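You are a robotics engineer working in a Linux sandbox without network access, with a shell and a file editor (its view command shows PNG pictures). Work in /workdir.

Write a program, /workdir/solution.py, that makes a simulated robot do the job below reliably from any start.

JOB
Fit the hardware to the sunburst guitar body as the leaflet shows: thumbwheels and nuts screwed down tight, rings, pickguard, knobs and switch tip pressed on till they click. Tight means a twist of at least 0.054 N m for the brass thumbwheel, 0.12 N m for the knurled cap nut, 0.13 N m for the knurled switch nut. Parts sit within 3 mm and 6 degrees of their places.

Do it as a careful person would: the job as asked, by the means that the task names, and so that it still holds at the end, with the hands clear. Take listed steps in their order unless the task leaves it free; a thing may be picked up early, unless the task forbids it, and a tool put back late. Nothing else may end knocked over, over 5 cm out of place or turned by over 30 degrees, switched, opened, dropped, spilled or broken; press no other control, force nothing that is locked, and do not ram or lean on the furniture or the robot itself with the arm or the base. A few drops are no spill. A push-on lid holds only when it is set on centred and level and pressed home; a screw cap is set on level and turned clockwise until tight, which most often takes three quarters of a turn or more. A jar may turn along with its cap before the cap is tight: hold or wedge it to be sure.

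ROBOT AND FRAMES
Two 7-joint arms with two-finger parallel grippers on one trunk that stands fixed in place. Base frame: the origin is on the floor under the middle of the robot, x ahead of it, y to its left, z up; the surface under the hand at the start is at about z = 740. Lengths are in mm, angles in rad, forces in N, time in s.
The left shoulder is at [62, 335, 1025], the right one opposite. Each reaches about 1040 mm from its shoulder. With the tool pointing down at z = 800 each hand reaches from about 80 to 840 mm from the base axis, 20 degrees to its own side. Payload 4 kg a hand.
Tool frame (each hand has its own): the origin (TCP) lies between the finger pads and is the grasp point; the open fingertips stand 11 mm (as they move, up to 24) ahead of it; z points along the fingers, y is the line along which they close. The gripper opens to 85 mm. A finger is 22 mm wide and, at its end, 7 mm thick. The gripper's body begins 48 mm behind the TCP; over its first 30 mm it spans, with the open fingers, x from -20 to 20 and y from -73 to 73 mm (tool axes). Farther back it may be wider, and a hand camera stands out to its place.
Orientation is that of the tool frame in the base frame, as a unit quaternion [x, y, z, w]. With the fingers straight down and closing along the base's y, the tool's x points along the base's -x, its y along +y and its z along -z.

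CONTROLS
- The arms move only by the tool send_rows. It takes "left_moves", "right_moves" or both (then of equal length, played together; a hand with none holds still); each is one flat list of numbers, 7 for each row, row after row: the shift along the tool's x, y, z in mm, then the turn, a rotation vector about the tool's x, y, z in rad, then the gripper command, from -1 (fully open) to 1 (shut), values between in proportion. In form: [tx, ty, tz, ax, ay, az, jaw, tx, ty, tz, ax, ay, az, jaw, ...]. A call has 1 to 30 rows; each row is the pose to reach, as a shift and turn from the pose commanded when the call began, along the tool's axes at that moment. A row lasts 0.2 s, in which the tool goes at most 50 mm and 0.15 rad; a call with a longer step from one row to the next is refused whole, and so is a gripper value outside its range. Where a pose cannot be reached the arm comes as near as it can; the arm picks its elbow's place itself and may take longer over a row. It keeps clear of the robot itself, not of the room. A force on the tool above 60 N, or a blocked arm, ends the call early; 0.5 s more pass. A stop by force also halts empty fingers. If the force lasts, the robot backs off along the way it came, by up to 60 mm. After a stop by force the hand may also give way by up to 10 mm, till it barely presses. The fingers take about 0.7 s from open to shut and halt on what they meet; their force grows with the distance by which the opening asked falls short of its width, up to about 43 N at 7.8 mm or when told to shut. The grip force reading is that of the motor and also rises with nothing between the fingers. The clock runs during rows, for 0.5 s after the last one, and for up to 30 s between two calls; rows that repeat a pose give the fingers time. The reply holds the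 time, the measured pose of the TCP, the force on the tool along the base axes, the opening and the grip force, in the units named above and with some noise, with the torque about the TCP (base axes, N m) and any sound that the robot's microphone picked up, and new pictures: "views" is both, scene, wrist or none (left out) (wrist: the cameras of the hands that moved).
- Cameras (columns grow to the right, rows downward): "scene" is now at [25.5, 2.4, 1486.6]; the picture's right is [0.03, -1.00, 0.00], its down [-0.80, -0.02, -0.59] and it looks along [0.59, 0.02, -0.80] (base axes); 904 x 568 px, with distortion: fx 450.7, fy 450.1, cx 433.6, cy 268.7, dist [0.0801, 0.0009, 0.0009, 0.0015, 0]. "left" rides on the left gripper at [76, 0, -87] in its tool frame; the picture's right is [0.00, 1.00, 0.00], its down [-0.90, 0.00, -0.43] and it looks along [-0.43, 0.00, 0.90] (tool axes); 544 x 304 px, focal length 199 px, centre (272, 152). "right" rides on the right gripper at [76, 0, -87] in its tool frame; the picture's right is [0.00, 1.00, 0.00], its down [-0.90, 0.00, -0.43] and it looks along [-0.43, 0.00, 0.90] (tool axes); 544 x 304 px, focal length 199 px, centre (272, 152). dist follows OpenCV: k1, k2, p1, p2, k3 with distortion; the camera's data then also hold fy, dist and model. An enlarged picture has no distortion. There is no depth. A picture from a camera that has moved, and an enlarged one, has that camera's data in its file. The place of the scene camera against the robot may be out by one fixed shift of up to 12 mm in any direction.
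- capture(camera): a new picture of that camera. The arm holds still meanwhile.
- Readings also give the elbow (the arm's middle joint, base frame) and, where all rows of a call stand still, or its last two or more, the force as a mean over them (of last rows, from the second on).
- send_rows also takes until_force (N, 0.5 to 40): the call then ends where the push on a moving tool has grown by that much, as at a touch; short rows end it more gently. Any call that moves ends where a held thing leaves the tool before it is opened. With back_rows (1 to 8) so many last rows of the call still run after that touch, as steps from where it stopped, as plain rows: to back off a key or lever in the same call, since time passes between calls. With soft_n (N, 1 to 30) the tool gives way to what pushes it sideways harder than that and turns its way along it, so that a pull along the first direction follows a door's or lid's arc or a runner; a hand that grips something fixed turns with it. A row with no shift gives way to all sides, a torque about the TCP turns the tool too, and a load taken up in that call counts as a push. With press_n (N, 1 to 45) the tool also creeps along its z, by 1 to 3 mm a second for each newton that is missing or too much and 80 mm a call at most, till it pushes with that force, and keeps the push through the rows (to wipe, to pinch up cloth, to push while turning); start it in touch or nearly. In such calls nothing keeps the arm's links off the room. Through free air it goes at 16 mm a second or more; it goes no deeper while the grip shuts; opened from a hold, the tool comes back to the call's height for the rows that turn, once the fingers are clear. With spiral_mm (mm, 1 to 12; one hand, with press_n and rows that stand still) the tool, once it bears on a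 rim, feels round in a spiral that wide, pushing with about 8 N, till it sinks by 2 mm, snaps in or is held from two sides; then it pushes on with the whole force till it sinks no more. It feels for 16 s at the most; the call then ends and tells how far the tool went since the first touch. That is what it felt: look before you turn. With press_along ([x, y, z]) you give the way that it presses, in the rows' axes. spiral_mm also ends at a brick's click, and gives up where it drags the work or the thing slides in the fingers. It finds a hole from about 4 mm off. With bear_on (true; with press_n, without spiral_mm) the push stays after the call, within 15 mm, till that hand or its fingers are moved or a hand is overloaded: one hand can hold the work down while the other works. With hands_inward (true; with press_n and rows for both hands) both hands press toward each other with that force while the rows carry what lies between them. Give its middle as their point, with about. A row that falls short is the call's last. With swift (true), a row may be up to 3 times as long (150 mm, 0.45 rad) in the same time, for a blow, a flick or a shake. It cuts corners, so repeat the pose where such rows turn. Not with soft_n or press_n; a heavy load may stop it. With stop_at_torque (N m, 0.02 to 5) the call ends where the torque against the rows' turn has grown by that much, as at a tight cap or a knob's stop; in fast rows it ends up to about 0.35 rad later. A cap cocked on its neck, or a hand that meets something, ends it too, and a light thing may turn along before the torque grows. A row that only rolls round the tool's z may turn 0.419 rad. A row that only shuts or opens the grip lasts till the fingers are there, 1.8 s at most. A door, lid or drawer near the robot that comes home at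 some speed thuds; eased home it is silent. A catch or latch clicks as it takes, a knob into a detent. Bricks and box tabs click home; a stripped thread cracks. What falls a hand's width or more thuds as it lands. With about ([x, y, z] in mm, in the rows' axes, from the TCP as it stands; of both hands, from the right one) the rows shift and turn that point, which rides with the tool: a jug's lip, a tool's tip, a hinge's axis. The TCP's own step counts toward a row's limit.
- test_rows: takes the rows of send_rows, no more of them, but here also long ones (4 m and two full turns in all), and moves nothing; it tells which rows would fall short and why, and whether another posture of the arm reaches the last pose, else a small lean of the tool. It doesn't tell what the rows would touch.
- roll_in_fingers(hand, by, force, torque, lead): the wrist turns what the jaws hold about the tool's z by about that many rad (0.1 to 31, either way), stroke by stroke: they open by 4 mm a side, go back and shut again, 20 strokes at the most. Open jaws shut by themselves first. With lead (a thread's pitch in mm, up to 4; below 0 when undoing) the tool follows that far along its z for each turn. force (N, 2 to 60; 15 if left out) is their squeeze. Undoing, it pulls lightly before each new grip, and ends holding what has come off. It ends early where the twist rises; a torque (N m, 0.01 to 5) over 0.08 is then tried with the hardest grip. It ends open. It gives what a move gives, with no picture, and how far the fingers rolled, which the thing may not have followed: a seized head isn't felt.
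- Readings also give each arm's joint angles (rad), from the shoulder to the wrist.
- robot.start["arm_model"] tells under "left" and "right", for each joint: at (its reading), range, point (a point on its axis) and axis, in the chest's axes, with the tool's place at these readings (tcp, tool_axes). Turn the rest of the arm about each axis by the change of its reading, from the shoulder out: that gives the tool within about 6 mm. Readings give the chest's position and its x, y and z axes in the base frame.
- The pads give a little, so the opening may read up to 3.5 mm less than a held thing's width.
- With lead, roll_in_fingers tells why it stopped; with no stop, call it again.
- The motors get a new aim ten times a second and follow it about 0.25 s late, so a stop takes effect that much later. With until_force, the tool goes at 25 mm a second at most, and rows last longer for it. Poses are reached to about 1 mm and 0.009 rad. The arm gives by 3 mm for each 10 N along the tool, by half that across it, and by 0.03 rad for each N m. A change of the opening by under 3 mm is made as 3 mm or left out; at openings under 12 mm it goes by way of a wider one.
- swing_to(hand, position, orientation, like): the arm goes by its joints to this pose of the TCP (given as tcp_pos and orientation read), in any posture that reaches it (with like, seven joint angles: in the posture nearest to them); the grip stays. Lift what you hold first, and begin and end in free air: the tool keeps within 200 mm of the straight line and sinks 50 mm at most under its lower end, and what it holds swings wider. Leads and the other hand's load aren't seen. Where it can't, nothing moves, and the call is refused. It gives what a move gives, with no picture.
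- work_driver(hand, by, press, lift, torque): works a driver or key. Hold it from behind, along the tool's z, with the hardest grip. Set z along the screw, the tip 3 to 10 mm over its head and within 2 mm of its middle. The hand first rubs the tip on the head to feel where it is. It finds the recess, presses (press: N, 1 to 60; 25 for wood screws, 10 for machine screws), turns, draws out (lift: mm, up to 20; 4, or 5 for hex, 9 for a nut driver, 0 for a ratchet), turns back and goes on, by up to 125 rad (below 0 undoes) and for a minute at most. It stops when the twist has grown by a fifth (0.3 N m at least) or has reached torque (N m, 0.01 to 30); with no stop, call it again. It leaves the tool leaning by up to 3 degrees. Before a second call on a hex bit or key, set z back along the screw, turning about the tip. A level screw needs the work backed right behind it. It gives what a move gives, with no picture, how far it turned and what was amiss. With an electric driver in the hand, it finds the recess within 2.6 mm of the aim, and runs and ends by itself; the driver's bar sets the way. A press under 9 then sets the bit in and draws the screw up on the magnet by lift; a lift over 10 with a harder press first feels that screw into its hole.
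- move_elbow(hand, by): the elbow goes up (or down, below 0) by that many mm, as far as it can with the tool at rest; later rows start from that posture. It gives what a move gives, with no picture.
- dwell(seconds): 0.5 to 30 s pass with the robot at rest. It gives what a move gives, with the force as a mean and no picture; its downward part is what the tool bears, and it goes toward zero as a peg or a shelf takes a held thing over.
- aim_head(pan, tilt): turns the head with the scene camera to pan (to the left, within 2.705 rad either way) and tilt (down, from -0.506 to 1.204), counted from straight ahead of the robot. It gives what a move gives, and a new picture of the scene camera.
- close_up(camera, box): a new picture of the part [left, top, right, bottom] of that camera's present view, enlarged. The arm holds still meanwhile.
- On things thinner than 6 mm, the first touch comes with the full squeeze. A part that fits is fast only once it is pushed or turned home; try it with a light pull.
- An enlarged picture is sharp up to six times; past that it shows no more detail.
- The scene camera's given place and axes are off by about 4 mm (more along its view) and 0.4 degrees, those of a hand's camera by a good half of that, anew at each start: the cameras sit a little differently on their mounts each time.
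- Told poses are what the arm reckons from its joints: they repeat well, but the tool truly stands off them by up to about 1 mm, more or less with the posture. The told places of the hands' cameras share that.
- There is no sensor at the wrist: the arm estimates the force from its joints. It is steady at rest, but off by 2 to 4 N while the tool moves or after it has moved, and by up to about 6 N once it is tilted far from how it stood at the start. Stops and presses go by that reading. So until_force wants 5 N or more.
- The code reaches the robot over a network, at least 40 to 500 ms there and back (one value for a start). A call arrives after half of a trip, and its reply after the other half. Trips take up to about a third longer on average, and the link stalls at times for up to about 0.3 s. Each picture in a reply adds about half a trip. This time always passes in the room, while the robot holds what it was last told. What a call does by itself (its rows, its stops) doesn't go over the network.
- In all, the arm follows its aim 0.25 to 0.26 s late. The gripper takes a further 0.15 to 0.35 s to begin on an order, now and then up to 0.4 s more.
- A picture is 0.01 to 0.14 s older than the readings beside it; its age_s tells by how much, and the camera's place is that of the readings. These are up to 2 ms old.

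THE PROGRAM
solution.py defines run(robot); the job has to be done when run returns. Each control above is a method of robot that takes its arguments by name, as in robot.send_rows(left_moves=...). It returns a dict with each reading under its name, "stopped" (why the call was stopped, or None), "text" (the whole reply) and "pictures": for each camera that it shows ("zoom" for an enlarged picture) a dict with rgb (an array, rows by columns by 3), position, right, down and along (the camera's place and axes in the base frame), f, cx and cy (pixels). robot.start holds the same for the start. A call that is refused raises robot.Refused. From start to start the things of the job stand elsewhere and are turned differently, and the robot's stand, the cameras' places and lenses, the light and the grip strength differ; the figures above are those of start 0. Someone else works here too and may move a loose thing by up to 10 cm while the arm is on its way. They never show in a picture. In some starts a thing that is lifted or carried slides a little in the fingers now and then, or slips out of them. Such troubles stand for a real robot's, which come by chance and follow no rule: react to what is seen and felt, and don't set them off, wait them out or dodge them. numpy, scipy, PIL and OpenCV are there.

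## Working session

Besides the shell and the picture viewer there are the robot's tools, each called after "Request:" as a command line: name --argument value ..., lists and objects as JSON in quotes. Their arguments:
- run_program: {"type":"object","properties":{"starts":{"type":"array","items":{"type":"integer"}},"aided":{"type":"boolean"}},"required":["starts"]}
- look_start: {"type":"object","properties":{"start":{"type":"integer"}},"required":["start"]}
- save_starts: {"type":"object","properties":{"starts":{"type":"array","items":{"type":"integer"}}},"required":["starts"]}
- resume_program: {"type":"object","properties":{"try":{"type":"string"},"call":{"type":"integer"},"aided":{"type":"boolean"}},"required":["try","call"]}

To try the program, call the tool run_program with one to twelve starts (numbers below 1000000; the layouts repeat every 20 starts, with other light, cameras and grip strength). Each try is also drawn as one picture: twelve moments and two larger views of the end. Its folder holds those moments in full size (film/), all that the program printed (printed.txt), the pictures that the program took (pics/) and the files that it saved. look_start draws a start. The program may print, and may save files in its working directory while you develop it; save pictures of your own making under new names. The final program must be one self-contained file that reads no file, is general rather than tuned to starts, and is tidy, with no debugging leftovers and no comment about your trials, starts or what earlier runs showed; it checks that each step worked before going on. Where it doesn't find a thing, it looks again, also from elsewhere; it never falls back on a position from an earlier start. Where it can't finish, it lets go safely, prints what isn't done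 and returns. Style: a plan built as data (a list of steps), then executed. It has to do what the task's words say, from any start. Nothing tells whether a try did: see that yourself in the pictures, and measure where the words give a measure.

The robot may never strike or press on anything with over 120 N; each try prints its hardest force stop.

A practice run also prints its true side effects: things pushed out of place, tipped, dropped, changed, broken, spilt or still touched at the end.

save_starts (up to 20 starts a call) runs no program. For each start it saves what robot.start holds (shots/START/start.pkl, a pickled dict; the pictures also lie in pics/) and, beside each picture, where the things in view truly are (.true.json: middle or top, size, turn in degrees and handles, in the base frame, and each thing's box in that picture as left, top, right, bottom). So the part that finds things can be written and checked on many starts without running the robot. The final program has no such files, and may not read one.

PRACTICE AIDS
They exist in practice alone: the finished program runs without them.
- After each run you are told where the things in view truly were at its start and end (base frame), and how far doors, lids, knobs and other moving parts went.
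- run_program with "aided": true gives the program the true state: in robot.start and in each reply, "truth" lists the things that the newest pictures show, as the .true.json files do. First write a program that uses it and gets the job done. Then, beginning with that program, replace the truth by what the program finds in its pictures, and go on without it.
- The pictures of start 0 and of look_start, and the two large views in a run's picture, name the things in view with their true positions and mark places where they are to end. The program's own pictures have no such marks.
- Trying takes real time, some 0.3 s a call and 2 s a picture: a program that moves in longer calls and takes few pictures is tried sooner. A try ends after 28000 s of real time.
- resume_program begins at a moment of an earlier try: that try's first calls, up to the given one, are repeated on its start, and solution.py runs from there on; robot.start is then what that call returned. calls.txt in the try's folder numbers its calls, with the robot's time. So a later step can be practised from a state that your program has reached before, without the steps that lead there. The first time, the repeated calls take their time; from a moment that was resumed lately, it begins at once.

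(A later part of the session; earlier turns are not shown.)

Request:
run_program --starts '[0,4,7,9,10,14,16,17]' --aided true

```text
start 0: the program ran to its end; ended at 1772 s after 810 calls; force stops 0; side effects: none; picture: runs/016_start0/film.png
truly, at the start (base frame, mm): chrome pickup middle [799.0, 328.0, 752.0], turned 19.0 degrees; chrome pickup middle [433.0, 298.0, 760.0], turned -8.0 degrees; saddle bridge middle [666.0, -414.0, 754.0], turned 66.0 degrees; tailpiece bar middle [645.0, -316.0, 754.0], turned 47.0 degrees; switch washer middle [555.0, -276.0, 756.0], turned -90.0 degrees; pickup ring middle [497.0, 506.0, 748.0], turned -125.0 degrees; pickup ring middle [416.0, 410.0, 752.0], turned 101.0 degrees; black pickguard middle [676.0, 372.0, 757.0], turned -90.0 degrees; brass thumbwheel middle [495.0, -321.0, 757.0], turned -90.0 degrees; knurled cap nut middle [614.0, -249.0, 754.0], turned -97.0 degrees; brass thumbwheel middle [495.0, -266.0, 757.0], turned -90.0 degrees; knurled cap nut middle [525.0, -489.0, 746.0], turned -45.0 degrees; gold volume knob middle [409.0, -470.0, 748.0], turned 134.0 degrees; gold volume knob middle [388.0, -313.0, 753.0], turned -102.0 degrees; black tone knob middle [659.0, -470.0, 748.0], turned -1.0 degrees; knurled switch nut middle [555.0, -331.0, 758.0], turned -90.0 degrees
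truly, at the end (base frame, mm): chrome pickup middle [553.0, -46.0, 786.0], turned -90.0 degrees; chrome pickup middle [553.0, 48.0, 786.0], turned -90.0 degrees; saddle bridge middle [553.0, 101.0, 799.0], turned -89.0 degrees; tailpiece bar middle [552.0, 151.0, 793.0], turned 90.0 degrees; switch washer middle [555.0, -275.0, 756.0], turned -90.0 degrees; pickup ring middle [553.0, -47.0, 789.0], turned -90.0 degrees; pickup ring middle [553.0, 47.0, 789.0], turned 90.0 degrees; black pickguard middle [676.0, 372.0, 757.0], turned -90.0 degrees; brass thumbwheel middle [590.0, 101.0, 790.0], turned -37.0 degrees; knurled cap nut middle [511.0, 151.0, 805.0], turned -82.0 degrees; brass thumbwheel middle [516.0, 101.0, 790.0], turned -45.0 degrees; knurled cap nut middle [593.0, 151.0, 805.0], turned -53.0 degrees; gold volume knob middle [409.0, -470.0, 748.0], turned 134.0 degrees; gold volume knob middle [388.0, -313.0, 753.0], turned -102.0 degrees; black tone knob middle [659.0, -470.0, 748.0], turned -1.0 degrees; knurled switch nut middle [555.0, -329.0, 758.0], turned -90.0 degrees
cap nut: the fingers did not close on the cap nut
cap nut: the fingers did not close on the cap nut
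cap nut: the fingers did not close on the cap nut
pickup ring: stopped in row 5 (left hand): the held thing left the tool; the commanded pose is now the measured one
pickup ring: stopped in row 5 (left hand): the held thing left the tool; the commanded pose is now the measured one
pickup ring: stopped in row 5 (left hand): the held thing left the tool; the commanded pose is now the measured one
pickup ring: stopped in row 5 (left hand): the held thing left the tool; the commanded pose is now the measured one
pickup ring: stopped in row 5 (left hand): the held thing left the tool; the commanded pose is now the measured one
pickup ring: stopped in row 5 (left hand): the held thing left the tool; the commanded pose is now the measured one
pickup ring: stopped in row 5 (left hand): the held thing left the tool; the commanded pose is now the measured one
pickup ring: stopped in row 5 (left hand): the held thing left the tool; the commanded pose is now the measured one
pickup ring: stopped in row 5 (left hand): the held thing left the tool; the commanded pose is now the measured one
pickup ring: stopped in row 5 (left hand): the held thing left the tool; the commanded pose is now the measured one
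pickup ring: stopped in row 4 (left hand): the held thing left the tool; the commanded pose is now the measured one
pickup ring: stopped in row 5 (left hand): the held thing left the tool; the commanded pose is now the measured one
pickup ring: stopped in row 5 (left hand): the held thing left the tool; the commanded pose is now the measured one
pickup ring: stopped in row 5 (left hand): the held thing left the tool; the commanded pose is now the measured one
pickup ring: stopped in row 5 (left hand): the held thing left the tool; the commanded pose is now the measured one
pickup ring: stopped in row 5 (left hand): the held thing left the tool; the commanded pose is now the measured one
Stopped: the pickup ring could not be fitted. Not fitted: pickup ring, pickguard, black knob, gold knob, gold knob, switch washer, switch nut, switch tip.

start 4: the program ran to its end; ended at 59 s after 20 calls; force stops 0; side effects: none; picture: runs/016_start4/film.png
truly, at the start (base frame, mm): chrome pickup middle [785.0, 223.0, 752.0], turned 167.0 degrees; chrome pickup middle [545.0, 410.0, 752.0], turned 86.0 degrees; saddle bridge middle [669.0, -369.0, 755.0], turned 127.0 degrees; tailpiece bar middle [801.0, -374.0, 746.0], turned 132.0 degrees; switch washer middle [560.0, -375.0, 756.0], turned -90.0 degrees; pickup ring middle [581.0, 310.0, 752.0], turned -70.0 degrees; pickup ring middle [457.0, 349.0, 752.0], turned 8.0 degrees; black pickguard middle [676.0, 272.0, 757.0], turned -90.0 degrees; brass thumbwheel middle [500.0, -420.0, 757.0], turned -90.0 degrees; knurled cap nut middle [426.0, -565.0, 746.0], turned 131.0 degrees; brass thumbwheel middle [500.0, -365.0, 757.0], turned -90.0 degrees; knurled cap nut middle [480.0, -317.0, 748.0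], turned 2.0 degrees; gold volume knob middle [515.0, -566.0, 748.0], turned 5.0 degrees; gold volume knob middle [684.0, -484.0, 756.0], turned -93.0 degrees; black tone knob middle [400.0, -519.0, 752.0], turned -2.0 degrees; knurled switch nut middle [560.0, -430.0, 758.0], turned -90.0 degrees
truly, at the end (base frame, mm): chrome pickup middle [785.0, 223.0, 752.0], turned 167.0 degrees; chrome pickup middle [545.0, 410.0, 752.0], turned 86.0 degrees; saddle bridge middle [669.0, -369.0, 755.0], turned 127.0 degrees; tailpiece bar middle [801.0, -374.0, 746.0], turned 132.0 degrees; switch washer middle [560.0, -375.0, 756.0], turned -90.0 degrees; pickup ring middle [581.0, 310.0, 752.0], turned -70.0 degrees; pickup ring middle [457.0, 349.0, 752.0], turned 8.0 degrees; black pickguard middle [676.0, 272.0, 757.0], turned -90.0 degrees; brass thumbwheel middle [500.0, -420.0, 757.0], turned -90.0 degrees; knurled cap nut middle [426.0, -565.0, 746.0], turned 131.0 degrees; brass thumbwheel middle [500.0, -365.0, 757.0], turned -90.0 degrees; knurled cap nut middle [480.0, -317.0, 748.0], turned 2.0 degrees; gold volume knob middle [515.0, -566.0, 748.0], turned 5.0 degrees; gold volume knob middle [684.0, -484.0, 756.0], turned -93.0 degrees; black tone knob middle [400.0, -519.0, 752.0], turned -2.0 degrees; knurled switch nut middle [560.0, -430.0, 758.0], turned -90.0 degrees
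Stopped: the right arm fell short. Not fitted: thumbwheel, thumbwheel, tailpiece, bridge, cap nut, cap nut, pickup, pickup, pickup ring, pickup ring, pickguard, black knob, gold knob, gold knob, switch washer, switch nut, switch tip.

start 7: the program ran to its end; ended at 976 s after 322 calls; force stops 0; side effects: none; picture: runs/016_start7/film.png
truly, at the start (base frame, mm): chrome pickup middle [491.0, 478.0, 760.0], turned 46.0 degrees; chrome pickup middle [543.0, 302.0, 760.0], turned -23.0 degrees; saddle bridge middle [697.0, -384.0, 755.0], turned 5.0 degrees; tailpiece bar middle [883.0, -218.0, 746.0], turned -89.0 degrees; switch washer middle [660.0, -275.0, 756.0], turned -90.0 degrees; pickup ring middle [663.0, 461.0, 752.0], turned 37.0 degrees; pickup ring middle [647.0, 337.0, 752.0], turned -92.0 degrees; black pickguard middle [759.0, 375.0, 757.0], turned -92.0 degrees; brass thumbwheel middle [600.0, -320.0, 757.0], turned -90.0 degrees; knurled cap nut middle [486.0, -385.0, 746.0], turned -117.0 degrees; brass thumbwheel middle [600.0, -265.0, 757.0], turned -90.0 degrees; knurled cap nut middle [918.0, -297.0, 746.0], turned 4.0 degrees; gold volume knob middle [470.0, -333.0, 748.0], turned 160.0 degrees; gold volume knob middle [632.0, -433.0, 748.0], turned -162.0 degrees; black tone knob middle [503.0, -482.0, 748.0], turned 76.0 degrees; knurled switch nut middle [660.0, -330.0, 758.0], turned -90.0 degrees
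truly, at the end (base frame, mm): chrome pickup middle [491.0, 478.0, 760.0], turned 46.0 degrees; chrome pickup middle [543.0, 302.0, 760.0], turned -23.0 degrees; saddle bridge middle [697.0, -384.0, 755.0], turned 5.0 degrees; tailpiece bar middle [883.0, -218.0, 746.0], turned -89.0 degrees; switch washer middle [660.0, -275.0, 756.0], turned -90.0 degrees; pickup ring middle [663.0, 461.0, 752.0], turned 37.0 degrees; pickup ring middle [647.0, 337.0, 752.0], turned -92.0 degrees; black pickguard middle [759.0, 375.0, 757.0], turned -92.0 degrees; brass thumbwheel middle [690.0, 101.0, 790.0], turned 54.0 degrees; knurled cap nut middle [486.0, -385.0, 746.0], turned -117.0 degrees; brass thumbwheel middle [616.0, 101.0, 790.0], turned -81.0 degrees; knurled cap nut middle [918.0, -297.0, 746.0], turned 4.0 degrees; gold volume knob middle [470.0, -333.0, 748.0], turned 160.0 degrees; gold volume knob middle [632.0, -433.0, 748.0], turned -162.0 degrees; black tone knob middle [503.0, -482.0, 748.0], turned 76.0 degrees; knurled switch nut middle [660.0, -330.0, 758.0], turned -90.0 degrees
tailpiece: no way to take hold of the tailpiece
tailpiece: no way to take hold of the tailpiece
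tailpiece: no way to take hold of the tailpiece
tailpiece: no way to take hold of the tailpiece
tailpiece: no way to take hold of the tailpiece
tailpiece: no way to take hold of the tailpiece
tailpiece: no way to take hold of the tailpiece
tailpiece: no way to take hold of the tailpiece
tailpiece: no way to take hold of the tailpiece
tailpiece: no way to take hold of the tailpiece
tailpiece: no way to take hold of the tailpiece
tailpiece: no way to take hold of the tailpiece
tailpiece: no way to take hold of the tailpiece
tailpiece: no way to take hold of the tailpiece
Stopped: the tailpiece could not be fitted. Not fitted: tailpiece, bridge, cap nut, cap nut, pickup, pickup, pickup ring, pickup ring, pickguard, black knob, gold knob, gold knob, switch washer, switch nut, switch tip.

start 9: the program ran to its end; ended at 1642 s after 749 calls; force stops 0; side effects: none; picture: runs/016_start9/film.png
truly, at the start (base frame, mm): chrome pickup middle [362.0, 421.0, 760.0], turned 144.0 degrees; chrome pickup middle [538.0, 382.0, 760.0], turned 0.0 degrees; saddle bridge middle [634.0, -365.0, 755.0], turned -9.0 degrees; tailpiece bar middle [757.0, -371.0, 746.0], turned -38.0 degrees; switch washer middle [510.0, -325.0, 756.0], turned -90.0 degrees; pickup ring middle [715.0, 251.0, 744.0], turned 33.0 degrees; pickup ring middle [466.0, 356.0, 752.0], turned -170.0 degrees; black pickguard middle [607.0, 339.0, 757.0], turned -92.0 degrees; brass thumbwheel middle [450.0, -370.0, 757.0], turned -90.0 degrees; knurled cap nut middle [341.0, -373.0, 749.0], turned -28.0 degrees; brass thumbwheel middle [450.0, -315.0, 757.0], turned -90.0 degrees; knurled cap nut middle [456.0, -503.0, 746.0], turned -161.0 degrees; gold volume knob middle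 [369.0, -518.0, 748.0], turned -130.0 degrees; gold volume knob middle [513.0, -434.0, 756.0], turned -75.0 degrees; black tone knob middle [506.0, -489.0, 748.0], turned 9.0 degrees; knurled switch nut middle [510.0, -380.0, 758.0], turned -90.0 degrees
truly, at the end (base frame, mm): chrome pickup middle [502.0, -3.0, 786.0], turned 90.0 degrees; chrome pickup middle [502.0, -96.0, 786.0], turned -89.0 degrees; saddle bridge middle [501.0, 51.0, 799.0], turned 91.0 degrees; tailpiece bar middle [500.0, 101.0, 793.0], turned -90.0 degrees; switch washer middle [510.0, -325.0, 756.0], turned -90.0 degrees; pickup ring middle [503.0, -97.0, 789.0], turned -89.0 degrees; pickup ring middle [502.0, -3.0, 789.0], turned 90.0 degrees; black pickguard middle [607.0, 339.0, 757.0], turned -92.0 degrees; brass thumbwheel middle [464.0, 51.0, 790.0], turned -42.0 degrees; knurled cap nut middle [541.0, 102.0, 805.0], turned 25.0 degrees; brass thumbwheel middle [538.0, 52.0, 790.0], turned -37.0 degrees; knurled cap nut middle [459.0, 101.0, 805.0], turned -98.0 degrees; gold volume knob middle [369.0, -518.0, 748.0], turned -130.0 degrees; gold volume knob middle [513.0, -434.0, 756.0], turned -75.0 degrees; black tone knob middle [506.0, -489.0, 748.0], turned 9.0 degrees; knurled switch nut middle [510.0, -380.0, 758.0], turned -90.0 degrees
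cap nut: the left arm fell short
cap nut: the left arm fell short
cap nut: the left arm fell short
cap nut: the fingers did not close on the cap nut
pickup ring: stopped in row 5 (left hand): the held thing left the tool; the commanded pose is now the measured one
pickup ring: stopped in row 5 (left hand): the held thing left the tool; the commanded pose is now the measured one
pickup ring: stopped in row 5 (left hand): the held thing left the tool; the commanded pose is now the measured one
pickup ring: stopped in row 5 (left hand): the held thing left the tool; the commanded pose is now the measured one
pickup ring: stopped in row 5 (left hand): the held thing left the tool; the commanded pose is now the measured one
pickup ring: stopped in row 5 (left hand): the held thing left the tool; the commanded pose is now the measured one
pickup ring: stopped in row 5 (left hand): the held thing left the tool; the commanded pose is now the measured one
pickup ring: stopped in row 5 (left hand): the held thing left the tool; the commanded pose is now the measured one
pickup ring: stopped in row 5 (left hand): the held thing left the tool; the commanded pose is now the measured one
pickup ring: stopped in row 5 (left hand): the held thing left the tool; the commanded pose is now the measured one
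pickup ring: stopped in row 5 (left hand): the held thing left the tool; the commanded pose is now the measured one
pickup ring: stopped in row 5 (left hand): the held thing left the tool; the commanded pose is now the measured one
pickup ring: stopped in row 5 (left hand): the held thing left the tool; the commanded pose is now the measured one
pickup ring: stopped in row 5 (left hand): the held thing left the tool; the commanded pose is now the measured one
pickup ring: stopped in row 5 (left hand): the held thing left the tool; the commanded pose is now the measured one
Stopped: the pickup ring could not be fitted. Not fitted: pickup ring, pickguard, black knob, gold knob, gold knob, switch washer, switch nut, switch tip.

start 10: the program ran to its end; ended at 1460 s after 644 calls; force stops 0; side effects: none; picture: runs/016_start10/film.png
truly, at the start (base frame, mm): chrome pickup middle [318.0, 468.0, 760.0], turned -14.0 degrees; chrome pickup middle [390.0, 313.0, 760.0], turned -112.0 degrees; saddle bridge middle [530.0, -449.0, 751.0], turned 163.0 degrees; tailpiece bar middle [622.0, -361.0, 754.0], turned -158.0 degrees; switch washer middle [460.0, -275.0, 756.0], turned -90.0 degrees; pickup ring middle [672.0, 303.0, 744.0], turned -11.0 degrees; pickup ring middle [468.0, 423.0, 752.0], turned -134.0 degrees; black pickguard middle [566.0, 387.0, 757.0], turned -89.0 degrees; brass thumbwheel middle [400.0, -320.0, 757.0], turned -90.0 degrees; knurled cap nut middle [436.0, -222.0, 746.0], turned -25.0 degrees; brass thumbwheel middle [400.0, -265.0, 757.0], turned -90.0 degrees; knurled cap nut middle [562.0, -287.0, 754.0], turned -128.0 degrees; gold volume knob middle [359.0, -363.0, 756.0], turned 85.0 degrees; gold volume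 knob middle [310.0, -443.0, 748.0], turned -69.0 degrees; black tone knob middle [277.0, -315.0, 748.0], turned 60.0 degrees; knurled switch nut middle [460.0, -330.0, 758.0], turned -90.0 degrees
truly, at the end (base frame, mm): chrome pickup middle [452.0, 47.0, 786.0], turned -90.0 degrees; chrome pickup middle [453.0, -48.0, 786.0], turned -89.0 degrees; saddle bridge middle [453.0, 100.0, 799.0], turned -90.0 degrees; tailpiece bar middle [452.0, 150.0, 793.0], turned -90.0 degrees; switch washer middle [460.0, -275.0, 756.0], turned -90.0 degrees; pickup ring middle [672.0, 303.0, 744.0], turned -11.0 degrees; pickup ring middle [434.0, 149.0, 797.0], turned 103.0 degrees; black pickguard middle [566.0, 387.0, 757.0], turned -89.0 degrees; brass thumbwheel middle [415.0, 100.0, 790.0], turned -34.0 degrees; knurled cap nut middle [493.0, 151.0, 805.0], turned 9.0 degrees; brass thumbwheel middle [489.0, 101.0, 790.0], turned -60.0 degrees; knurled cap nut middle [411.0, 150.0, 805.0], turned -94.0 degrees; gold volume knob middle [359.0, -363.0, 756.0], turned 85.0 degrees; gold volume knob middle [310.0, -443.0, 748.0], turned -69.0 degrees; black tone knob middle [277.0, -315.0, 748.0], turned 60.0 degrees; knurled switch nut middle [460.0, -330.0, 758.0], turned -90.0 degrees
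tailpiece: no room for the right hand
pickup ring: the pickup ring slipped from the fingers
pickup ring: stopped in row 4 (left hand): the held thing left the tool; the commanded pose is now the measured one
pickup ring: stopped in row 4 (left hand): the held thing left the tool; the commanded pose is now the measured one
pickup ring: stopped in row 4 (left hand): the held thing left the tool; the commanded pose is now the measured one
pickup ring: stopped in row 3 (left hand): the held thing left the tool; the commanded pose is now the measured one
pickup ring: stopped in row 3 (left hand): the held thing left the tool; the commanded pose is now the measured one
pickup ring: stopped in row 4 (left hand): the held thing left the tool; the commanded pose is now the measured one
pickup ring: stopped in row 5 (left hand): the held thing left the tool; the commanded pose is now the measured one
pickup ring: stopped in row 4 (left hand): the held thing left the tool; the commanded pose is now the measured one
pickup ring: stopped in row 5 (left hand): the held thing left the tool; the commanded pose is now the measured one
pickup ring: stopped in row 4 (left hand): the held thing left the tool; the commanded pose is now the measured one
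pickup ring: stopped in row 4 (left hand): the held thing left the tool; the commanded pose is now the measured one
pickup ring: stopped in row 3 (left hand): the held thing left the tool; the commanded pose is now the measured one
pickup ring: stopped in row 4 (left hand): the held thing left the tool; the commanded pose is now the measured one
Stopped: the pickup ring could not be fitted. Not fitted: pickup ring, pickup ring, pickguard, black knob, gold knob, gold knob, switch washer, switch nut, switch tip.

start 14: the program ran to its end; ended at 733 s after 313 calls; force stops 0; side effects: none; picture: runs/016_start14/film.png
truly, at the start (base frame, mm): chrome pickup middle [322.0, 418.0, 752.0], turned -169.0 degrees; chrome pickup middle [366.0, 320.0, 759.0], turned 88.0 degrees; saddle bridge middle [589.0, -298.0, 755.0], turned 12.0 degrees; tailpiece bar middle [697.0, -319.0, 746.0], turned 134.0 degrees; switch washer middle [460.0, -275.0, 756.0], turned -90.0 degrees; pickup ring middle [542.0, 489.0, 752.0], turned -97.0 degrees; pickup ring middle [518.0, 325.0, 752.0], turned -81.0 degrees; black pickguard middle [649.0, 387.0, 757.0], turned -91.0 degrees; brass thumbwheel middle [400.0, -320.0, 757.0], turned -90.0 degrees; knurled cap nut middle [622.0, -220.0, 746.0], turned -148.0 degrees; brass thumbwheel middle [400.0, -265.0, 757.0], turned -90.0 degrees; knurled cap nut middle [554.0, -387.0, 754.0], turned -167.0 degrees; gold volume knob middle [536.0, -442.0, 748.0], turned 23.0 degrees; gold volume knob middle [470.0, -456.0, 748.0], turned 137.0 degrees; black tone knob middle [259.0, -225.0, 748.0], turned -59.0 degrees; knurled switch nut middle [460.0, -330.0, 758.0], turned -90.0 degrees
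truly, at the end (base frame, mm): chrome pickup middle [322.0, 418.0, 752.0], turned -169.0 degrees; chrome pickup middle [366.0, 320.0, 759.0], turned 88.0 degrees; saddle bridge middle [453.0, 101.0, 799.0], turned 90.0 degrees; tailpiece bar middle [453.0, 151.0, 793.0], turned 90.0 degrees; switch washer middle [460.0, -275.0, 756.0], turned -90.0 degrees; pickup ring middle [542.0, 489.0, 752.0], turned -97.0 degrees; pickup ring middle [518.0, 325.0, 752.0], turned -81.0 degrees; black pickguard middle [649.0, 387.0, 757.0], turned -91.0 degrees; brass thumbwheel middle [490.0, 101.0, 790.0], turned -38.0 degrees; knurled cap nut middle [710.0, -207.0, 746.0], turned -143.0 degrees; brass thumbwheel middle [416.0, 101.0, 790.0], turned -38.0 degrees; knurled cap nut middle [554.0, -387.0, 754.0], turned -167.0 degrees; gold volume knob middle [536.0, -442.0, 748.0], turned 23.0 degrees; gold volume knob middle [470.0, -456.0, 748.0], turned 137.0 degrees; black tone knob middle [259.0, -225.0, 748.0], turned -59.0 degrees; knurled switch nut middle [460.0, -330.0, 758.0], turned -90.0 degrees
cap nut: the cap nut is no longer where it was
cap nut: no room to look
cap nut: no room to look
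cap nut: no room to look
cap nut: no room to look
cap nut: no room to look
cap nut: no room to look
cap nut: no room to look
cap nut: no room to look
cap nut: no room to look
cap nut: no room to look
cap nut: no room to look
cap nut: no room to look
cap nut: no room to look
Stopped: the cap nut could not be fitted. Not fitted: cap nut, cap nut, pickup, pickup, pickup ring, pickup ring, pickguard, black knob, gold knob, gold knob, switch washer, switch nut, switch tip.

start 16: the program ran to its end; ended at 1436 s after 639 calls; force stops 0; side effects: none; picture: runs/016_start16/film.png
truly, at the start (base frame, mm): chrome pickup middle [400.0, 402.0, 752.0], turned 101.0 degrees; chrome pickup middle [422.0, 282.0, 760.0], turned -166.0 degrees; saddle bridge middle [746.0, -420.0, 752.0], turned 74.0 degrees; tailpiece bar middle [494.0, -581.0, 746.0], turned -46.0 degrees; switch washer middle [560.0, -375.0, 756.0], turned -90.0 degrees; pickup ring middle [576.0, 404.0, 744.0], turned -96.0 degrees; pickup ring middle [798.0, 246.0, 744.0], turned -39.0 degrees; black pickguard middle [676.0, 272.0, 757.0], turned -90.0 degrees; brass thumbwheel middle [500.0, -420.0, 757.0], turned -90.0 degrees; knurled cap nut middle [741.0, -333.0, 746.0], turned 51.0 degrees; brass thumbwheel middle [500.0, -365.0, 757.0], turned -90.0 degrees; knurled cap nut middle [657.0, -478.0, 754.0], turned 60.0 degrees; gold volume knob middle [411.0, -317.0, 753.0], turned 2.0 degrees; gold volume knob middle [368.0, -470.0, 748.0], turned -171.0 degrees; black tone knob middle [606.0, -443.0, 756.0], turned -105.0 degrees; knurled switch nut middle [560.0, -430.0, 758.0], turned -90.0 degrees
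truly, at the end (base frame, mm): chrome pickup middle [553.0, -148.0, 786.0], turned 90.0 degrees; chrome pickup middle [551.0, -53.0, 786.0], turned 90.0 degrees; saddle bridge middle [551.0, 0.0, 799.0], turned -89.0 degrees; tailpiece bar middle [550.0, 50.0, 793.0], turned 90.0 degrees; switch washer middle [560.0, -375.0, 756.0], turned -90.0 degrees; pickup ring middle [574.0, 383.0, 744.0], turned -96.0 degrees; pickup ring middle [798.0, 246.0, 744.0], turned -39.0 degrees; black pickguard middle [673.0, 256.0, 757.0], turned -91.0 degrees; brass thumbwheel middle [588.0, 0.0, 790.0], turned -45.0 degrees; knurled cap nut middle [592.0, 50.0, 805.0], turned 56.0 degrees; brass thumbwheel middle [514.0, 0.0, 790.0], turned -28.0 degrees; knurled cap nut middle [510.0, 50.0, 805.0], turned 88.0 degrees; gold volume knob middle [411.0, -317.0, 753.0], turned 2.0 degrees; gold volume knob middle [368.0, -470.0, 748.0], turned -171.0 degrees; black tone knob middle [606.0, -443.0, 756.0], turned -105.0 degrees; knurled switch nut middle [560.0, -430.0, 758.0], turned -90.0 degrees
pickup ring: the fingers did not close on the pickup ring
pickup ring: stopped in row 4 (left hand): the held thing left the tool; the commanded pose is now the measured one
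pickup ring: stopped in row 3 (left hand): the held thing left the tool; the commanded pose is now the measured one
pickup ring: stopped in row 5 (left hand): the held thing left the tool; the commanded pose is now the measured one
pickup ring: stopped in row 5 (left hand): the held thing left the tool; the commanded pose is now the measured one
pickup ring: stopped in row 1 (left hand): the held thing left the tool; the commanded pose is now the measured one
pickup ring: stopped in row 4 (left hand): the held thing left the tool; the commanded pose is now the measured one
pickup ring: stopped in row 4 (left hand): the held thing left the tool; the commanded pose is now the measured one
pickup ring: stopped in row 3 (left hand): the held thing left the tool; the commanded pose is now the measured one
pickup ring: stopped in row 4 (left hand): the held thing left the tool; the commanded pose is now the measured one
Stopped: the pickup ring could not be fitted. Not fitted: pickup ring, pickup ring, pickguard, black knob, gold knob, gold knob, switch washer, switch nut, switch tip.

start 17: the program ran to its end; ended at 825 s after 332 calls; force stops 1, the hardest at 60 N; side effects: none; picture: runs/016_start17/film.png
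truly, at the start (base frame, mm): chrome pickup middle [602.0, 300.0, 760.0], turned -15.0 degrees; chrome pickup middle [513.0, 274.0, 760.0], turned 0.0 degrees; saddle bridge middle [689.0, -372.0, 747.0], turned 86.0 degrees; tailpiece bar middle [747.0, -560.0, 754.0], turned 77.0 degrees; switch washer middle [669.0, -429.0, 756.0], turned -91.0 degrees; pickup ring middle [703.0, 341.0, 750.0], turned 14.0 degrees; pickup ring middle [658.0, 125.0, 751.0], turned 87.0 degrees; black pickguard middle [780.0, 224.0, 757.0], turned -89.0 degrees; brass thumbwheel middle [608.0, -473.0, 757.0], turned -91.0 degrees; knurled cap nut middle [826.0, -451.0, 754.0], turned -17.0 degrees; brass thumbwheel middle [609.0, -418.0, 757.0], turned -91.0 degrees; knurled cap nut middle [734.0, -421.0, 754.0], turned -72.0 degrees; gold volume knob middle [570.0, -536.0, 756.0], turned -14.0 degrees; gold volume knob middle [664.0, -628.0, 748.0], turned -49.0 degrees; black tone knob middle [485.0, -421.0, 748.0], turned -50.0 degrees; knurled switch nut middle [668.0, -484.0, 758.0], turned -91.0 degrees
truly, at the end (base frame, mm): chrome pickup middle [602.0, 300.0, 760.0], turned -15.0 degrees; chrome pickup middle [513.0, 274.0, 760.0], turned 0.0 degrees; saddle bridge middle [690.0, -373.0, 747.0], turned 86.0 degrees; tailpiece bar middle [652.0, 2.0, 793.0], turned 90.0 degrees; switch washer middle [668.0, -429.0, 756.0], turned -91.0 degrees; pickup ring middle [703.0, 341.0, 750.0], turned 14.0 degrees; pickup ring middle [658.0, 125.0, 751.0], turned 87.0 degrees; black pickguard middle [780.0, 224.0, 757.0], turned -89.0 degrees; brass thumbwheel middle [690.0, -49.0, 790.0], turned -67.0 degrees; knurled cap nut middle [826.0, -451.0, 754.0], turned -17.0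 degrees; brass thumbwheel middle [616.0, -49.0, 790.0], turned -60.0 degrees; knurled cap nut middle [733.0, -421.0, 754.0], turned -72.0 degrees; gold volume knob middle [570.0, -536.0, 756.0], turned -14.0 degrees; gold volume knob middle [664.0, -628.0, 748.0], turned -49.0 degrees; black tone knob middle [485.0, -421.0, 748.0], turned -50.0 degrees; knurled switch nut middle [667.0, -484.0, 758.0], turned -91.0 degrees
bridge: no way to take hold of the bridge
bridge: no way to take hold of the bridge
bridge: no way to take hold of the bridge
bridge: no way to take hold of the bridge
bridge: no way to take hold of the bridge
bridge: no way to take hold of the bridge
bridge: no way to take hold of the bridge
bridge: no way to take hold of the bridge
bridge: no way to take hold of the bridge
bridge: no way to take hold of the bridge
bridge: the bridge is stuck
bridge: no way to take hold of the bridge
bridge: no way to take hold of the bridge
bridge: no way to take hold of the bridge
Stopped: the bridge could not be fitted. Not fitted: bridge, cap nut, cap nut, pickup, pickup, pickup ring, pickup ring, pickguard, black knob, gold knob, gold knob, switch washer, switch nut, switch tip.
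```

```bash
cd /workdir/runs; for s in 0 4 7 9 10 14 16 17; do tail -1 016_start$s/log.txt; done; grep -E "stroke|stop_" 016_start0/log.txt | cut -c1-110 | sed -n '1,13p;27,40p'; echo; grep -A14 "STEP pickup ring" 016_start0/log.txt | cut -c1-170; echo; cut -c1-200 016_start4/log.txt | tail -5
```

```text
[810 1772s] END left 8 real 2785
[20 58s] END left 17 real 102
[322 975s] END left 15 real 1476
[749 1642s] END left 8 real 2598
[644 1460s] END left 9 real 2430
[313 733s] END left 13 real 1095
[639 1436s] END left 9 real 2333
[332 825s] END left 14 real 1364
[55 121s]     stroke [516.3 100.6 812.7] [([516.0, 101.0, 794.0], 73.0)]
[57 131s]     stroke [516.6 100.6 812.5] [([516.0, 101.0, 794.0], -180.0)]
[59 140s]     stroke [516.1 100.5 812.5] [([516.0, 101.0, 793.0], -62.0)]
[61 150s]     stroke [515.8 100.6 812. ] [([516.0, 101.0, 793.0], 45.0)]
[63 160s]     stroke [515.9 100.2 812.3] [([516.0, 101.0, 792.0], 163.0)]
[65 170s]     stroke [516.4 100.9 812.4] [([516.0, 101.0, 792.0], -90.0)]
[67 180s]     stroke [515.6 101.  812. ] [([516.0, 101.0, 791.0], 29.0)]
[69 189s]     stroke [516.6 100.4 812.4] [([516.0, 101.0, 791.0], 136.0)]
[71 198s]     stroke [515.8 100.9 812.8] [([516.0, 101.0, 790.0], -45.0)]
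[73 208s]     stroke [515.8 100.7 812.4] [([516.0, 101.0, 790.0], -45.0)]
[75 218s]     stroke [516.1 101.2 812.8] [([516.0, 101.0, 790.0], -45.0)]
[77 228s]     stroke [516.  100.1 811.6] [([516.0, 101.0, 790.0], -45.0)]
[79 231s]     r stop_0.22 [516.6 100.5 812.7] F [-0.2, 0.7, 0.1] w 17.60 el 1214 ['stop 6 : the torque grew by
[251 599s]     stroke [511.2 150.9 827. ] [([512.0, 151.0, 810.0], 56.0)]
[253 609s]     stroke [512.  151.3 827.6] [([512.0, 151.0, 810.0], 168.0)]
[256 620s]     stroke [510.2 150.9 826.7] [([512.0, 151.0, 809.0], -85.0)]
[258 630s]     stroke [510.  151.2 826.8] [([512.0, 151.0, 808.0], 34.0)]
[261 642s]     stroke [511.4 151.  826.8] [([512.0, 151.0, 807.0], 141.0)]
[263 652s]     stroke [511.4 151.1 827.2] [([512.0, 151.0, 807.0], -102.0)]
[265 662s]     stroke [511.2 151.6 826.8] [([512.0, 151.0, 806.0], 4.0)]
[267 672s]     stroke [511.  151.1 827. ] [([512.0, 151.0, 805.0], 123.0)]
[269 682s]     stroke [511.3 151.2 827. ] [([512.0, 151.0, 805.0], -81.0)]
[271 692s]     stroke [511.2 151.7 827.1] [([512.0, 151.0, 805.0], -82.0)]
[273 702s]     stroke [511.6 151.7 826.4] [([512.0, 151.0, 805.0], -83.0)]
[275 705s]     r stop_0.22 [511.5 150.9 827.5] F [-0.3, 0.2, -0.6] w 15.20 el 1188 ['stop 4 : the torque grew 
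[428 1066s]     stroke [595.4 151.1 826.4] [([593.0, 151.0, 810.0], 88.0)]
[431 1077s]     stroke [594.4 151.8 827.1] [([593.0, 151.0, 810.0], -167.0)]

[518 1278s] STEP pickup ring (0, 46.9) real 2199
[522 1284s]    locate pickup ring [416.8 411.  747.6] t0 off [ 2.  2. -0.] sup 0.85 3s
[522 1284s]    plan direct left cost 0.19 tips [ 0.  -0.   2.6] pitch 0 pick tilt 0 1s
[524 1290s]    pick shift [-0.1  -0.25 -0.02] turn [-0.1 -0.   0.1] sup 0.85
[534 1308s]    insert shift [0.18 0.38 0.06] turn [-0.  0. -0.] sup 0.66
[535 1308s]    refit_held d [-0.27 -0.78 -0.  ] turn [ 0.1 -0.  -0. ] sup 0.80 1s
[540 1318s]     l until7 [554.6  46.7 811.7] F [1.1, 0.9, 2.1] w 46.80 el 1271 
[547 1327s]    inspect shift [-0.21 -0.31  0.65] turn [-0.  -0.2  0. ] sup 0.83
[553 1340s]     l until30 [553.6  47.1 815. ] F [-6.4, 2.3, 24.0] w 41.00 el 1273 ['heard: snap']
[554 1342s]     l  [553.3  47.3 830.8] F [0.0, -0.4, -1.9] w 42.10 el 1280 ['stop 5 : the held thing left the tool; the commanded pose is']
[554 1342s] !! TROUBLE stopped in row 5 (left hand): the held thing left the tool; the commanded pose is now the measured one
[561 1350s]    inspect shift [-0.42  0.01 -0.46] turn [-0.1 -0.4 -0. ] sup 0.78
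[567 1364s]     l until30 [553.4  47.5 815. ] F [-8.6, 3.2, 26.4] w 41.00 el 1275 
[568 1365s]     l  [554.   48.2 830.9] F [0.4, 0.8, -0.8] w 42.10 el 1283 ['stop 5 : the held thing left the tool; the commanded pose is']
[568 1365s] !! TROUBLE stopped in row 5 (left hand): the held thing left the tool; the commanded pose is now the measured one
--
[601 1416s] STEP pickup ring (0, -46.9) real 2388
[605 1422s]    locate pickup ring [497.5 506.5 743.4] t6 off [-0.  0.  3.] sup 0.88 3s
[605 1422s]    plan direct left cost 0.34 tips [ 0.  -0.   2.6] pitch 0 pick tilt 6 0s
[607 1430s]    pick shift [-0.08  0.12  0.29] turn [-0.  -0.1  0.1] sup 0.83
[617 1448s]    insert shift [ 0.41 -1.09  0.32] turn [-0.   0.   0.1] sup 0.58
[618 1448s]    refit_held d [-0.36  0.7  -0.05] turn [ 1.5  0.7 -0.3] sup 0.73 1s
[623 1458s]     l until7 [553.9 -47.8 812.2] F [-0.6, 0.4, 3.2] w 46.80 el 1241 
[630 1467s]    inspect shift [-0.52  0.25  1.12] turn [-0.3 -0.2  0.6] sup 0.81
[636 1481s]     l until30 [554.9 -48.5 814.5] F [-3.9, 2.4, 22.3] w 42.50 el 1245 ['heard: snap']
[637 1483s]     l  [554.5 -47.8 830.4] F [0.1, -0.2, -0.9] w 41.30 el 1253 ['stop 5 : the held thing left the tool; the commanded pose is']
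[637 1483s] !! TROUBLE stopped in row 5 (left hand): the held thing left the tool; the commanded pose is now the measured one
[644 1491s]    inspect shift [-0.67  0.63 -0.44] turn [-0.2 -0.7  0.2] sup 0.75
[650 1505s]     l until30 [554.2 -46.8 814.9] F [-5.7, 5.6, 24.1] w 41.00 el 1247 
[651 1506s]     l  [553.6 -46.7 830.6] F [1.0, 0.1, -1.0] w 42.10 el 1254 ['stop 5 : the held thing left the tool; the commanded pose is']
[651 1506s] !! TROUBLE stopped in row 5 (left hand): the held thing left the tool; the commanded pose is now the measured one

[5 8s]    spot_parts pickg[125 368] picku[-96 448] picku[ 28 410] picku[ -7 509] picku[233 323] tailp[ 247 -275] bridg[ 113 -268] washe[   6 -275] gold [ -39 -467] gold [ 131 -385] black[-154 -419] th
[11 35s]    calibrate mount [-1.66  1.01  4.32] [ 2.  4. -4.] body [ 553.6  -100.06  740.  ] 0.8 sup 0.76 7s
[17 52s]     r  [530.6 -43.6 860.1] F [-1.3, 0.0, -0.9] w 85.20 el 1170 ['right hand out of reach, approached as far as the arm can: r']
[17 52s] !! TROUBLE the right arm fell short
[20 58s] END left 17 real 102
```

```bash
cd /workdir/runs; grep -h "calibrate" 016*/log.txt | cut -c1-120; for s in 0 9; do echo == $s; sed -n '/STEP cap nut/,/STEP pickup/p' 016_start$s/log.txt | grep -v -E "stroke|locate switch" | cut -c1-150; done
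```

```text
[11 32s]    calibrate mount [-1.65  1.18  0.7 ] [-2. -1.  3.] body [553.85   0.35 740.  ] 1.0 sup 0.75 6s
[18 50s]    calibrate mount [ 1.19  1.04 -1.2 ] [ 1. -1.  1.] body [552.86   0.55 740.  ] 1.4 sup 0.77 1s
[11 34s]    calibrate mount [ 2.33  0.6  -0.68] [0. 3. 6.] body [453.24   0.06 740.  ] -0.1 sup 0.72 7s
[18 54s]    calibrate mount [ 1.39 -1.41  2.32] [-2.  0. -2.] body [453.21  -0.07 740.  ] -0.2 sup 0.69 1s
[11 34s]    calibrate mount [ 0.71 -1.1   1.27] [-2.  0. -2.] body [453.     0.33 740.  ] 1.8 sup 0.74 1s
[18 54s]    calibrate mount [-0.78 -1.31  2.38] [-2.  6.  1.] body [452.81  -0.01 740.  ] 1.7 sup 0.71 1s
[11 31s]    calibrate mount [0.39 0.74 2.93] [ 0.  2. -6.] body [553.46 -99.79 740.  ] 1.6 sup 0.73 2s
[18 50s]    calibrate mount [ 0.9   2.95 -0.96] [ 3. -7.  5.] body [553.03 -99.86 740.  ] -0.6 sup 0.66 2s
[11 32s]    calibrate mount [2.45 0.15 1.78] [-0. -3.  2.] body [ 653.22 -149.24  740.  ] 0.9 sup 0.70 2s
[18 52s]    calibrate mount [ 0.39 -0.82 -0.61] [-3. -4.  3.] body [ 652.98 -149.23  740.  ] 0.2 sup 0.62 2s
[11 35s]    calibrate mount [-1.66  1.01  4.32] [ 2.  4. -4.] body [ 553.6  -100.06  740.  ] 0.8 sup 0.76 7s
[11 36s]    calibrate mount [-0.79  0.93  2.47] [-1.  3. -8.] body [652.36   0.17 740.  ] 5.9 sup 0.72 7s
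[18 58s]    calibrate mount [-2.18  1.46  2.82] [ 0. -0. -7.] body [652.82   0.69 740.  ] 3.0 sup 0.76 3s
[11 32s]    calibrate mount [1.9  1.96 4.68] [-5. -2.  3.] body [502.9  -49.58 740.  ] -0.8 sup 0.72 1s
[18 51s]    calibrate mount [0.47 1.18 3.67] [-2. -2. -3.] body [502.86 -49.49 740.  ] 3.2 sup 0.70 1s
== 0
[214 531s] STEP cap nut (-41, 151) real 847
[218 536s]    locate cap nut [ 613.3 -248.9  748. ] t0 off [ 1. -0. -0.] sup 0.67 2s
[218 536s]    plan direct right cost 0.07 tips [ 0.  -0.   2.4] pitch 0 pick tilt 0 2s
[220 540s]    pick shift [-0.15  0.   -0.04] turn [ 0.1  0.  -0. ] sup 0.60
[230 557s]    insert shift [ 0.25 -0.29  1.08] turn [ 0. -0.  0.] sup 0.61
[231 557s]    refit_held d [ 0.16 -0.4  -0.  ] turn [0.  0.1 0. ] sup 0.53 0s
[236 565s]     r until7 [511.2 151.  832. ] F [-0.3, 0.0, 4.8] w 15.20 el 1181 
[237 571s]     r press9 [510.5 150.7 831.8] F [0.6, 0.9, 1.2] w 15.20 el 1186 ['the right : [-0.5, -0.5, -0.2]', 'stop 8 : it sank and bears again, or
[244 580s]    inspect shift [-0.43 -0.07  5.45] turn [-0.2 -0.  -0. ] sup 0.49
[275 705s]     r stop_0.22 [511.5 150.9 827.5] F [-0.3, 0.2, -0.6] w 15.20 el 1188 ['stop 4 : the torque grew by the amount asked; the commanded ']
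[282 713s]    inspect shift [-0.32 -0.15 -0.29] turn [ 0.1  0.4 -0. ] sup 0.61
[282 713s] STEP cap nut (41, 151) real 1223
[286 720s]    locate cap nut [ 524.7 -488.   739.8] t0 off [ 1. -0. -0.] sup 0.54 2s
[289 726s]    spot_parts cap n[ -63 -263] 2s
[293 734s]    locate cap nut [ 492.7 -258.6  749.7] t20 off [2. 2. 1.] sup 0.19 2s
[297 742s]    locate cap nut [ 492.7 -262.8  757.7] t113 off [ 6. -4.  1.] sup 0.24 5s
[300 751s]    spot_parts cap n[   3 -331] 2s
[300 751s]    spot_parts pickg[124 369] picku[-138  409] picku[-55 506] picku[-119  298] picku[247 327] washe[   1 -276] gold [-145 -468] gold [-163 -
[304 766s]    locate cap nut [ 554.3 -329.8  748. ] t0 off [-1.  1.  0.] sup 0.44 2s
[308 774s]    locate cap nut [ 554.4 -329.6  748.4] t0 off [-1.  1.  0.] sup 0.49 6s
[308 774s]    plan direct right cost 0.35 tips [0.  0.2 3.1] pitch 6 pick tilt 6 1s
[310 789s]    pick shift [-0.07 -0.33 -0.02] turn [-0.1 -0.  -0. ] sup 0.41
[314 798s] !! TROUBLE the fingers did not close on the cap nut
[321 810s]    inspect shift [ 1.39  2.96 -0.64] turn [-0.1 -0.   0. ] sup 0.24
[327 820s]    locate cap nut [ 554.4 -330.4  748.6] t3 off [-0. -1.  0.] sup 0.46 2s
[331 828s]    locate cap nut [ 554.5 -330.2  748.7] t2 off [-0. -0.  0.] sup 0.49 5s
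[331 828s]    plan direct right cost 0.35 tips [0.  0.2 3.1] pitch 6 pick tilt 5 1s
[333 845s]    pick shift [ 2.06 -1.35  0.01] turn [-0.  0. -0.] sup 0.34
[337 853s] !! TROUBLE the fingers did not close on the cap nut
[344 865s]    inspect shift [ 1.52  2.65 -1.48] turn [-0. -0.  0.] sup 0.23
[350 875s]    locate cap nut [ 555.5 -329.3  748.1] t0 off [ 1.  1. -1.] sup 0.41 2s
[354 883s]    locate cap nut [ 555.4 -329.4  748.4] t0 off [ 1.  1. -0.] sup 0.42 5s
[354 883s]    plan direct right cost 0.35 tips [0.  0.2 3.1] pitch 6 pick tilt 6 1s
[356 897s]    pick shift [-2.03 -1.21  0.01] turn [-0.  0.  0.] sup 0.32
[360 905s] !! TROUBLE the fingers did not close on the cap nut
[367 917s]    inspect shift [ 1.31  3.05 -0.88] turn [-0.1 -0.   0. ] sup 0.24
[373 927s]    locate cap nut [ 554.  -331.1  748. ] t0 off [-1. -2. -0.] sup 0.39 1s
[377 935s]    locate cap nut [ 554.8 -329.1  748. ] t0 off [-1.  0. -0.] sup 0.42 5s
[380 950s]    spot_parts cap n[ -63 -263] 2s
[384 959s]    locate cap nut [ 497.2 -265.2  757.1] t112 off [ 1. -2.  1.] sup 0.26 2s
[388 967s]    locate cap nut [ 497.3 -264.9  757.2] t111 off [ 1. -2.  1.] sup 0.25 5s
[391 975s]    spot_parts cap n[ -29 -488] 3s
[391 975s]    spot_parts pickg[124 369] picku[-138  409] picku[-55 506] picku[-119  298] picku[247 327] washe[   1 -276] gold [-145 -468] gold [-163 -
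[395 992s]    locate cap nut [ 524.8 -488.4  740.1] t0 off [ 1. -0.  0.] sup 0.55 1s
[395 992s]    plan direct right cost 0.37 tips [0.  0.2 3.1] pitch 6 pick tilt 6 1s
[397 999s]    pick shift [ 0.04  0.17 -0.03] turn [ 0. -0.  0.] sup 0.51
[407 1017s]    insert shift [-0.04 -0.16  0.92] turn [-0.  0.  0.] sup 0.52
[408 1017s]    refit_held d [ 0.21  0.34 -0.  ] turn [0. 0. 0.] sup 0.51 0s
[413 1026s]     r until7 [591.4 150.  833. ] F [0.4, 0.8, 4.8] w 15.20 el 1200 
[414 1034s]     r press9 [591.6 150.3 832.7] F [2.0, -0.3, 1.3] w 15.20 el 1195 ['the right : [0.2, 0.3, -0.3]', 'stop 8 : it sank and bears again, or
[421 1048s]    inspect shift [1.23 0.23 6.09] turn [ 0.4 -0.3  0. ] sup 0.64
[451 1162s]     l stop_0.22 [593.7 151.8 827. ] F [1.0, 0.5, 0.8] w 15.20 el 1228 ['stop 3 : the torque grew by the amount asked; the commanded ']
[458 1171s]    inspect shift [ 0.96  0.64 -0.06] turn [ 0.5 -0.   0. ] sup 0.68
[458 1171s] STEP pickup (0, 46.9) real 2038
== 9
[214 541s] STEP cap nut (-41, 151) real 877
[218 548s]    locate cap nut [ 456.5 -502.3  739.4] t2 off [-1. -1. -1.] sup 0.70 2s
[218 548s]    plan direct right cost 0.15 tips [ 0.  -0.   3.1] pitch 0 pick tilt 2 1s
[220 552s]    pick shift [ 0.   -0.05  0.09] turn [ 0. -0. -0.] sup 0.61
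[230 571s]    insert shift [ 0.45 -0.06 -0.25] turn [-0.  0. -0.] sup 0.63
[231 571s]    refit_held d [-0.31  0.35  0.  ] turn [-0.  -0.1 -0. ] sup 0.62 0s
[236 579s]     r until7 [462.4 102.4 832. ] F [-0.9, -0.4, -0.6] w 16.40 el 1208 ['stop 5 : the force on the tool changed by as much as was ask']
[237 585s]     r press9 [460.8 101.4 831.8] F [-2.9, -2.4, 0.1] w 16.10 el 1213 ['the right : [-1.3, -1.0, -0.2]', 'stop 8 : it sank and bears again, 
[244 594s]    inspect shift [-1.4  -0.45  5.48] turn [-0.   0.2 -0. ] sup 0.55
[274 714s]     r stop_0.22 [459.6 101.8 827.2] F [-0.9, 0.5, -0.3] w 15.00 el 1233 ['stop 8 : the torque grew by the amount asked; the commanded ']
[281 724s]    inspect shift [-1.64 -0.67 -0.72] turn [ 0.2  0.5 -0. ] sup 0.64
[281 724s] STEP cap nut (41, 151) real 1255
[285 730s]    locate cap nut [ 344.7 -372.6  744.5] t37 off [-1.  1.  3.] sup 0.66 2s
[285 730s]    plan direct left cost 0.79 tips [0.  4.  2.4] pitch 0 pick tilt 37 2s
[288 743s]     l  [ 335.8 -298.8  833.7] F [-0.3, 0.2, 2.1] w 85.00 el 1229 ['left hand out of reach, approached as far as the arm can: ro']
[288 743s] !! TROUBLE the left arm fell short
[294 752s]    inspect shift [-0.84  1.83 -0.66] turn [-0.1 -0.  -0. ] sup 0.22
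[299 760s]    locate cap nut [ 344.6 -372.5  745. ] t37 off [-0.  0.  0.] sup 0.67 3s
[299 760s]    plan direct left cost 0.76 tips [0.  4.  2.4] pitch 0 pick tilt 37 1s
[302 773s]     l  [ 335.  -303.3  832. ] F [-0.8, -0.7, 1.9] w 85.00 el 1240 ['left hand out of reach, approached as far as the arm can: ro']
[302 773s] !! TROUBLE the left arm fell short
[308 781s]    inspect shift [-0.71  1.12 -1.06] turn [-0.1  0.  -0. ] sup 0.18
[313 790s]    locate cap nut [ 344.5 -372.5  743.8] t37 off [-0.  0. -1.] sup 0.65 3s
[313 790s]    plan direct left cost 0.83 tips [0.  4.  3.1] pitch 0 pick tilt 37 2s
[316 804s]     l  [ 335.4 -301.9  831.8] F [-0.5, -0.4, 1.3] w 85.00 el 1241 ['left hand out of reach, approached as far as the arm can: ro']
[316 804s] !! TROUBLE the left arm fell short
[322 812s]    inspect shift [-1.77  0.66 -1.9 ] turn [0.1 0.  0. ] sup 0.20
[327 821s]    locate cap nut [ 344.9 -372.2  744.9] t38 off [0. 0. 1.] sup 0.68 3s
[327 821s]    plan direct left cost 0.82 tips [0.  3.8 2.7] pitch 6 pick tilt 32 1s
[331 835s]    pick shift [-0.31 -0.41  0.19] turn [-0.  0. -0.] sup 0.58
[333 838s]     l  [ 333.8 -368.5  812.9] F [-1.0, -0.2, 3.3] w 24.50 el 1158 ['left hand out of reach, approached as far as the arm can: ro']
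[334 839s]     l until8 [ 333.7 -368.7  813.4] F [-0.9, -0.2, 3.4] w 24.50 el 1159 ['left hand out of reach, approached as far as the arm can: ro']
[335 840s] !! TROUBLE the fingers did not close on the cap nut
[342 852s]    inspect shift [-0.72  1.31 -1.23] turn [-0.1 -0.1  0. ] sup 0.20
[347 861s]    locate cap nut [ 344.2 -371.8  744.2] t36 off [-1.  0. -1.] sup 0.66 4s
[347 861s]    plan direct left cost 0.93 tips [ 0.  -0.2  4.5] pitch 18 pick tilt 19 3s
[351 877s]    pick shift [ 0.05 -0.27  0.12] turn [-0.  0. -0.] sup 0.55
[361 895s]    insert shift [-1.36 -1.59  0.16] turn [-0. -0. -0.] sup 0.56
[362 895s]    refit_held d [-0.03 -0.51  0.  ] turn [-0.  -0.1 -0. ] sup 0.58 0s
[367 904s]     l until7 [542.6 109.3 833.1] F [-2.7, -1.1, 3.3] w 16.10 el 1317 ['stop 8 : the force on the tool changed by as much as was ask']
[368 912s]     l press9 [540.9 109.8 832.6] F [-3.3, -0.9, 3.3] w 16.10 el 1319 ['the left : [-1.6, 0.8, -0.5]', 'stop 8 : it sank and bears again, or
[375 921s]    inspect shift [-1.67  0.77  5.69] turn [ 0.5 -0.1 -0. ] sup 0.62
[405 1037s]     l stop_0.22 [541.  101.3 827.3] F [-1.6, -0.1, 1.9] w 15.00 el 1247 ['stop 4 : the torque grew by the amount asked; the commanded ']
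[412 1046s]    inspect shift [-2.02  0.87 -0.9 ] turn [ 0.2  0.  -0. ] sup 0.58
[412 1046s] STEP pickup (0, 46.9) real 1796
```

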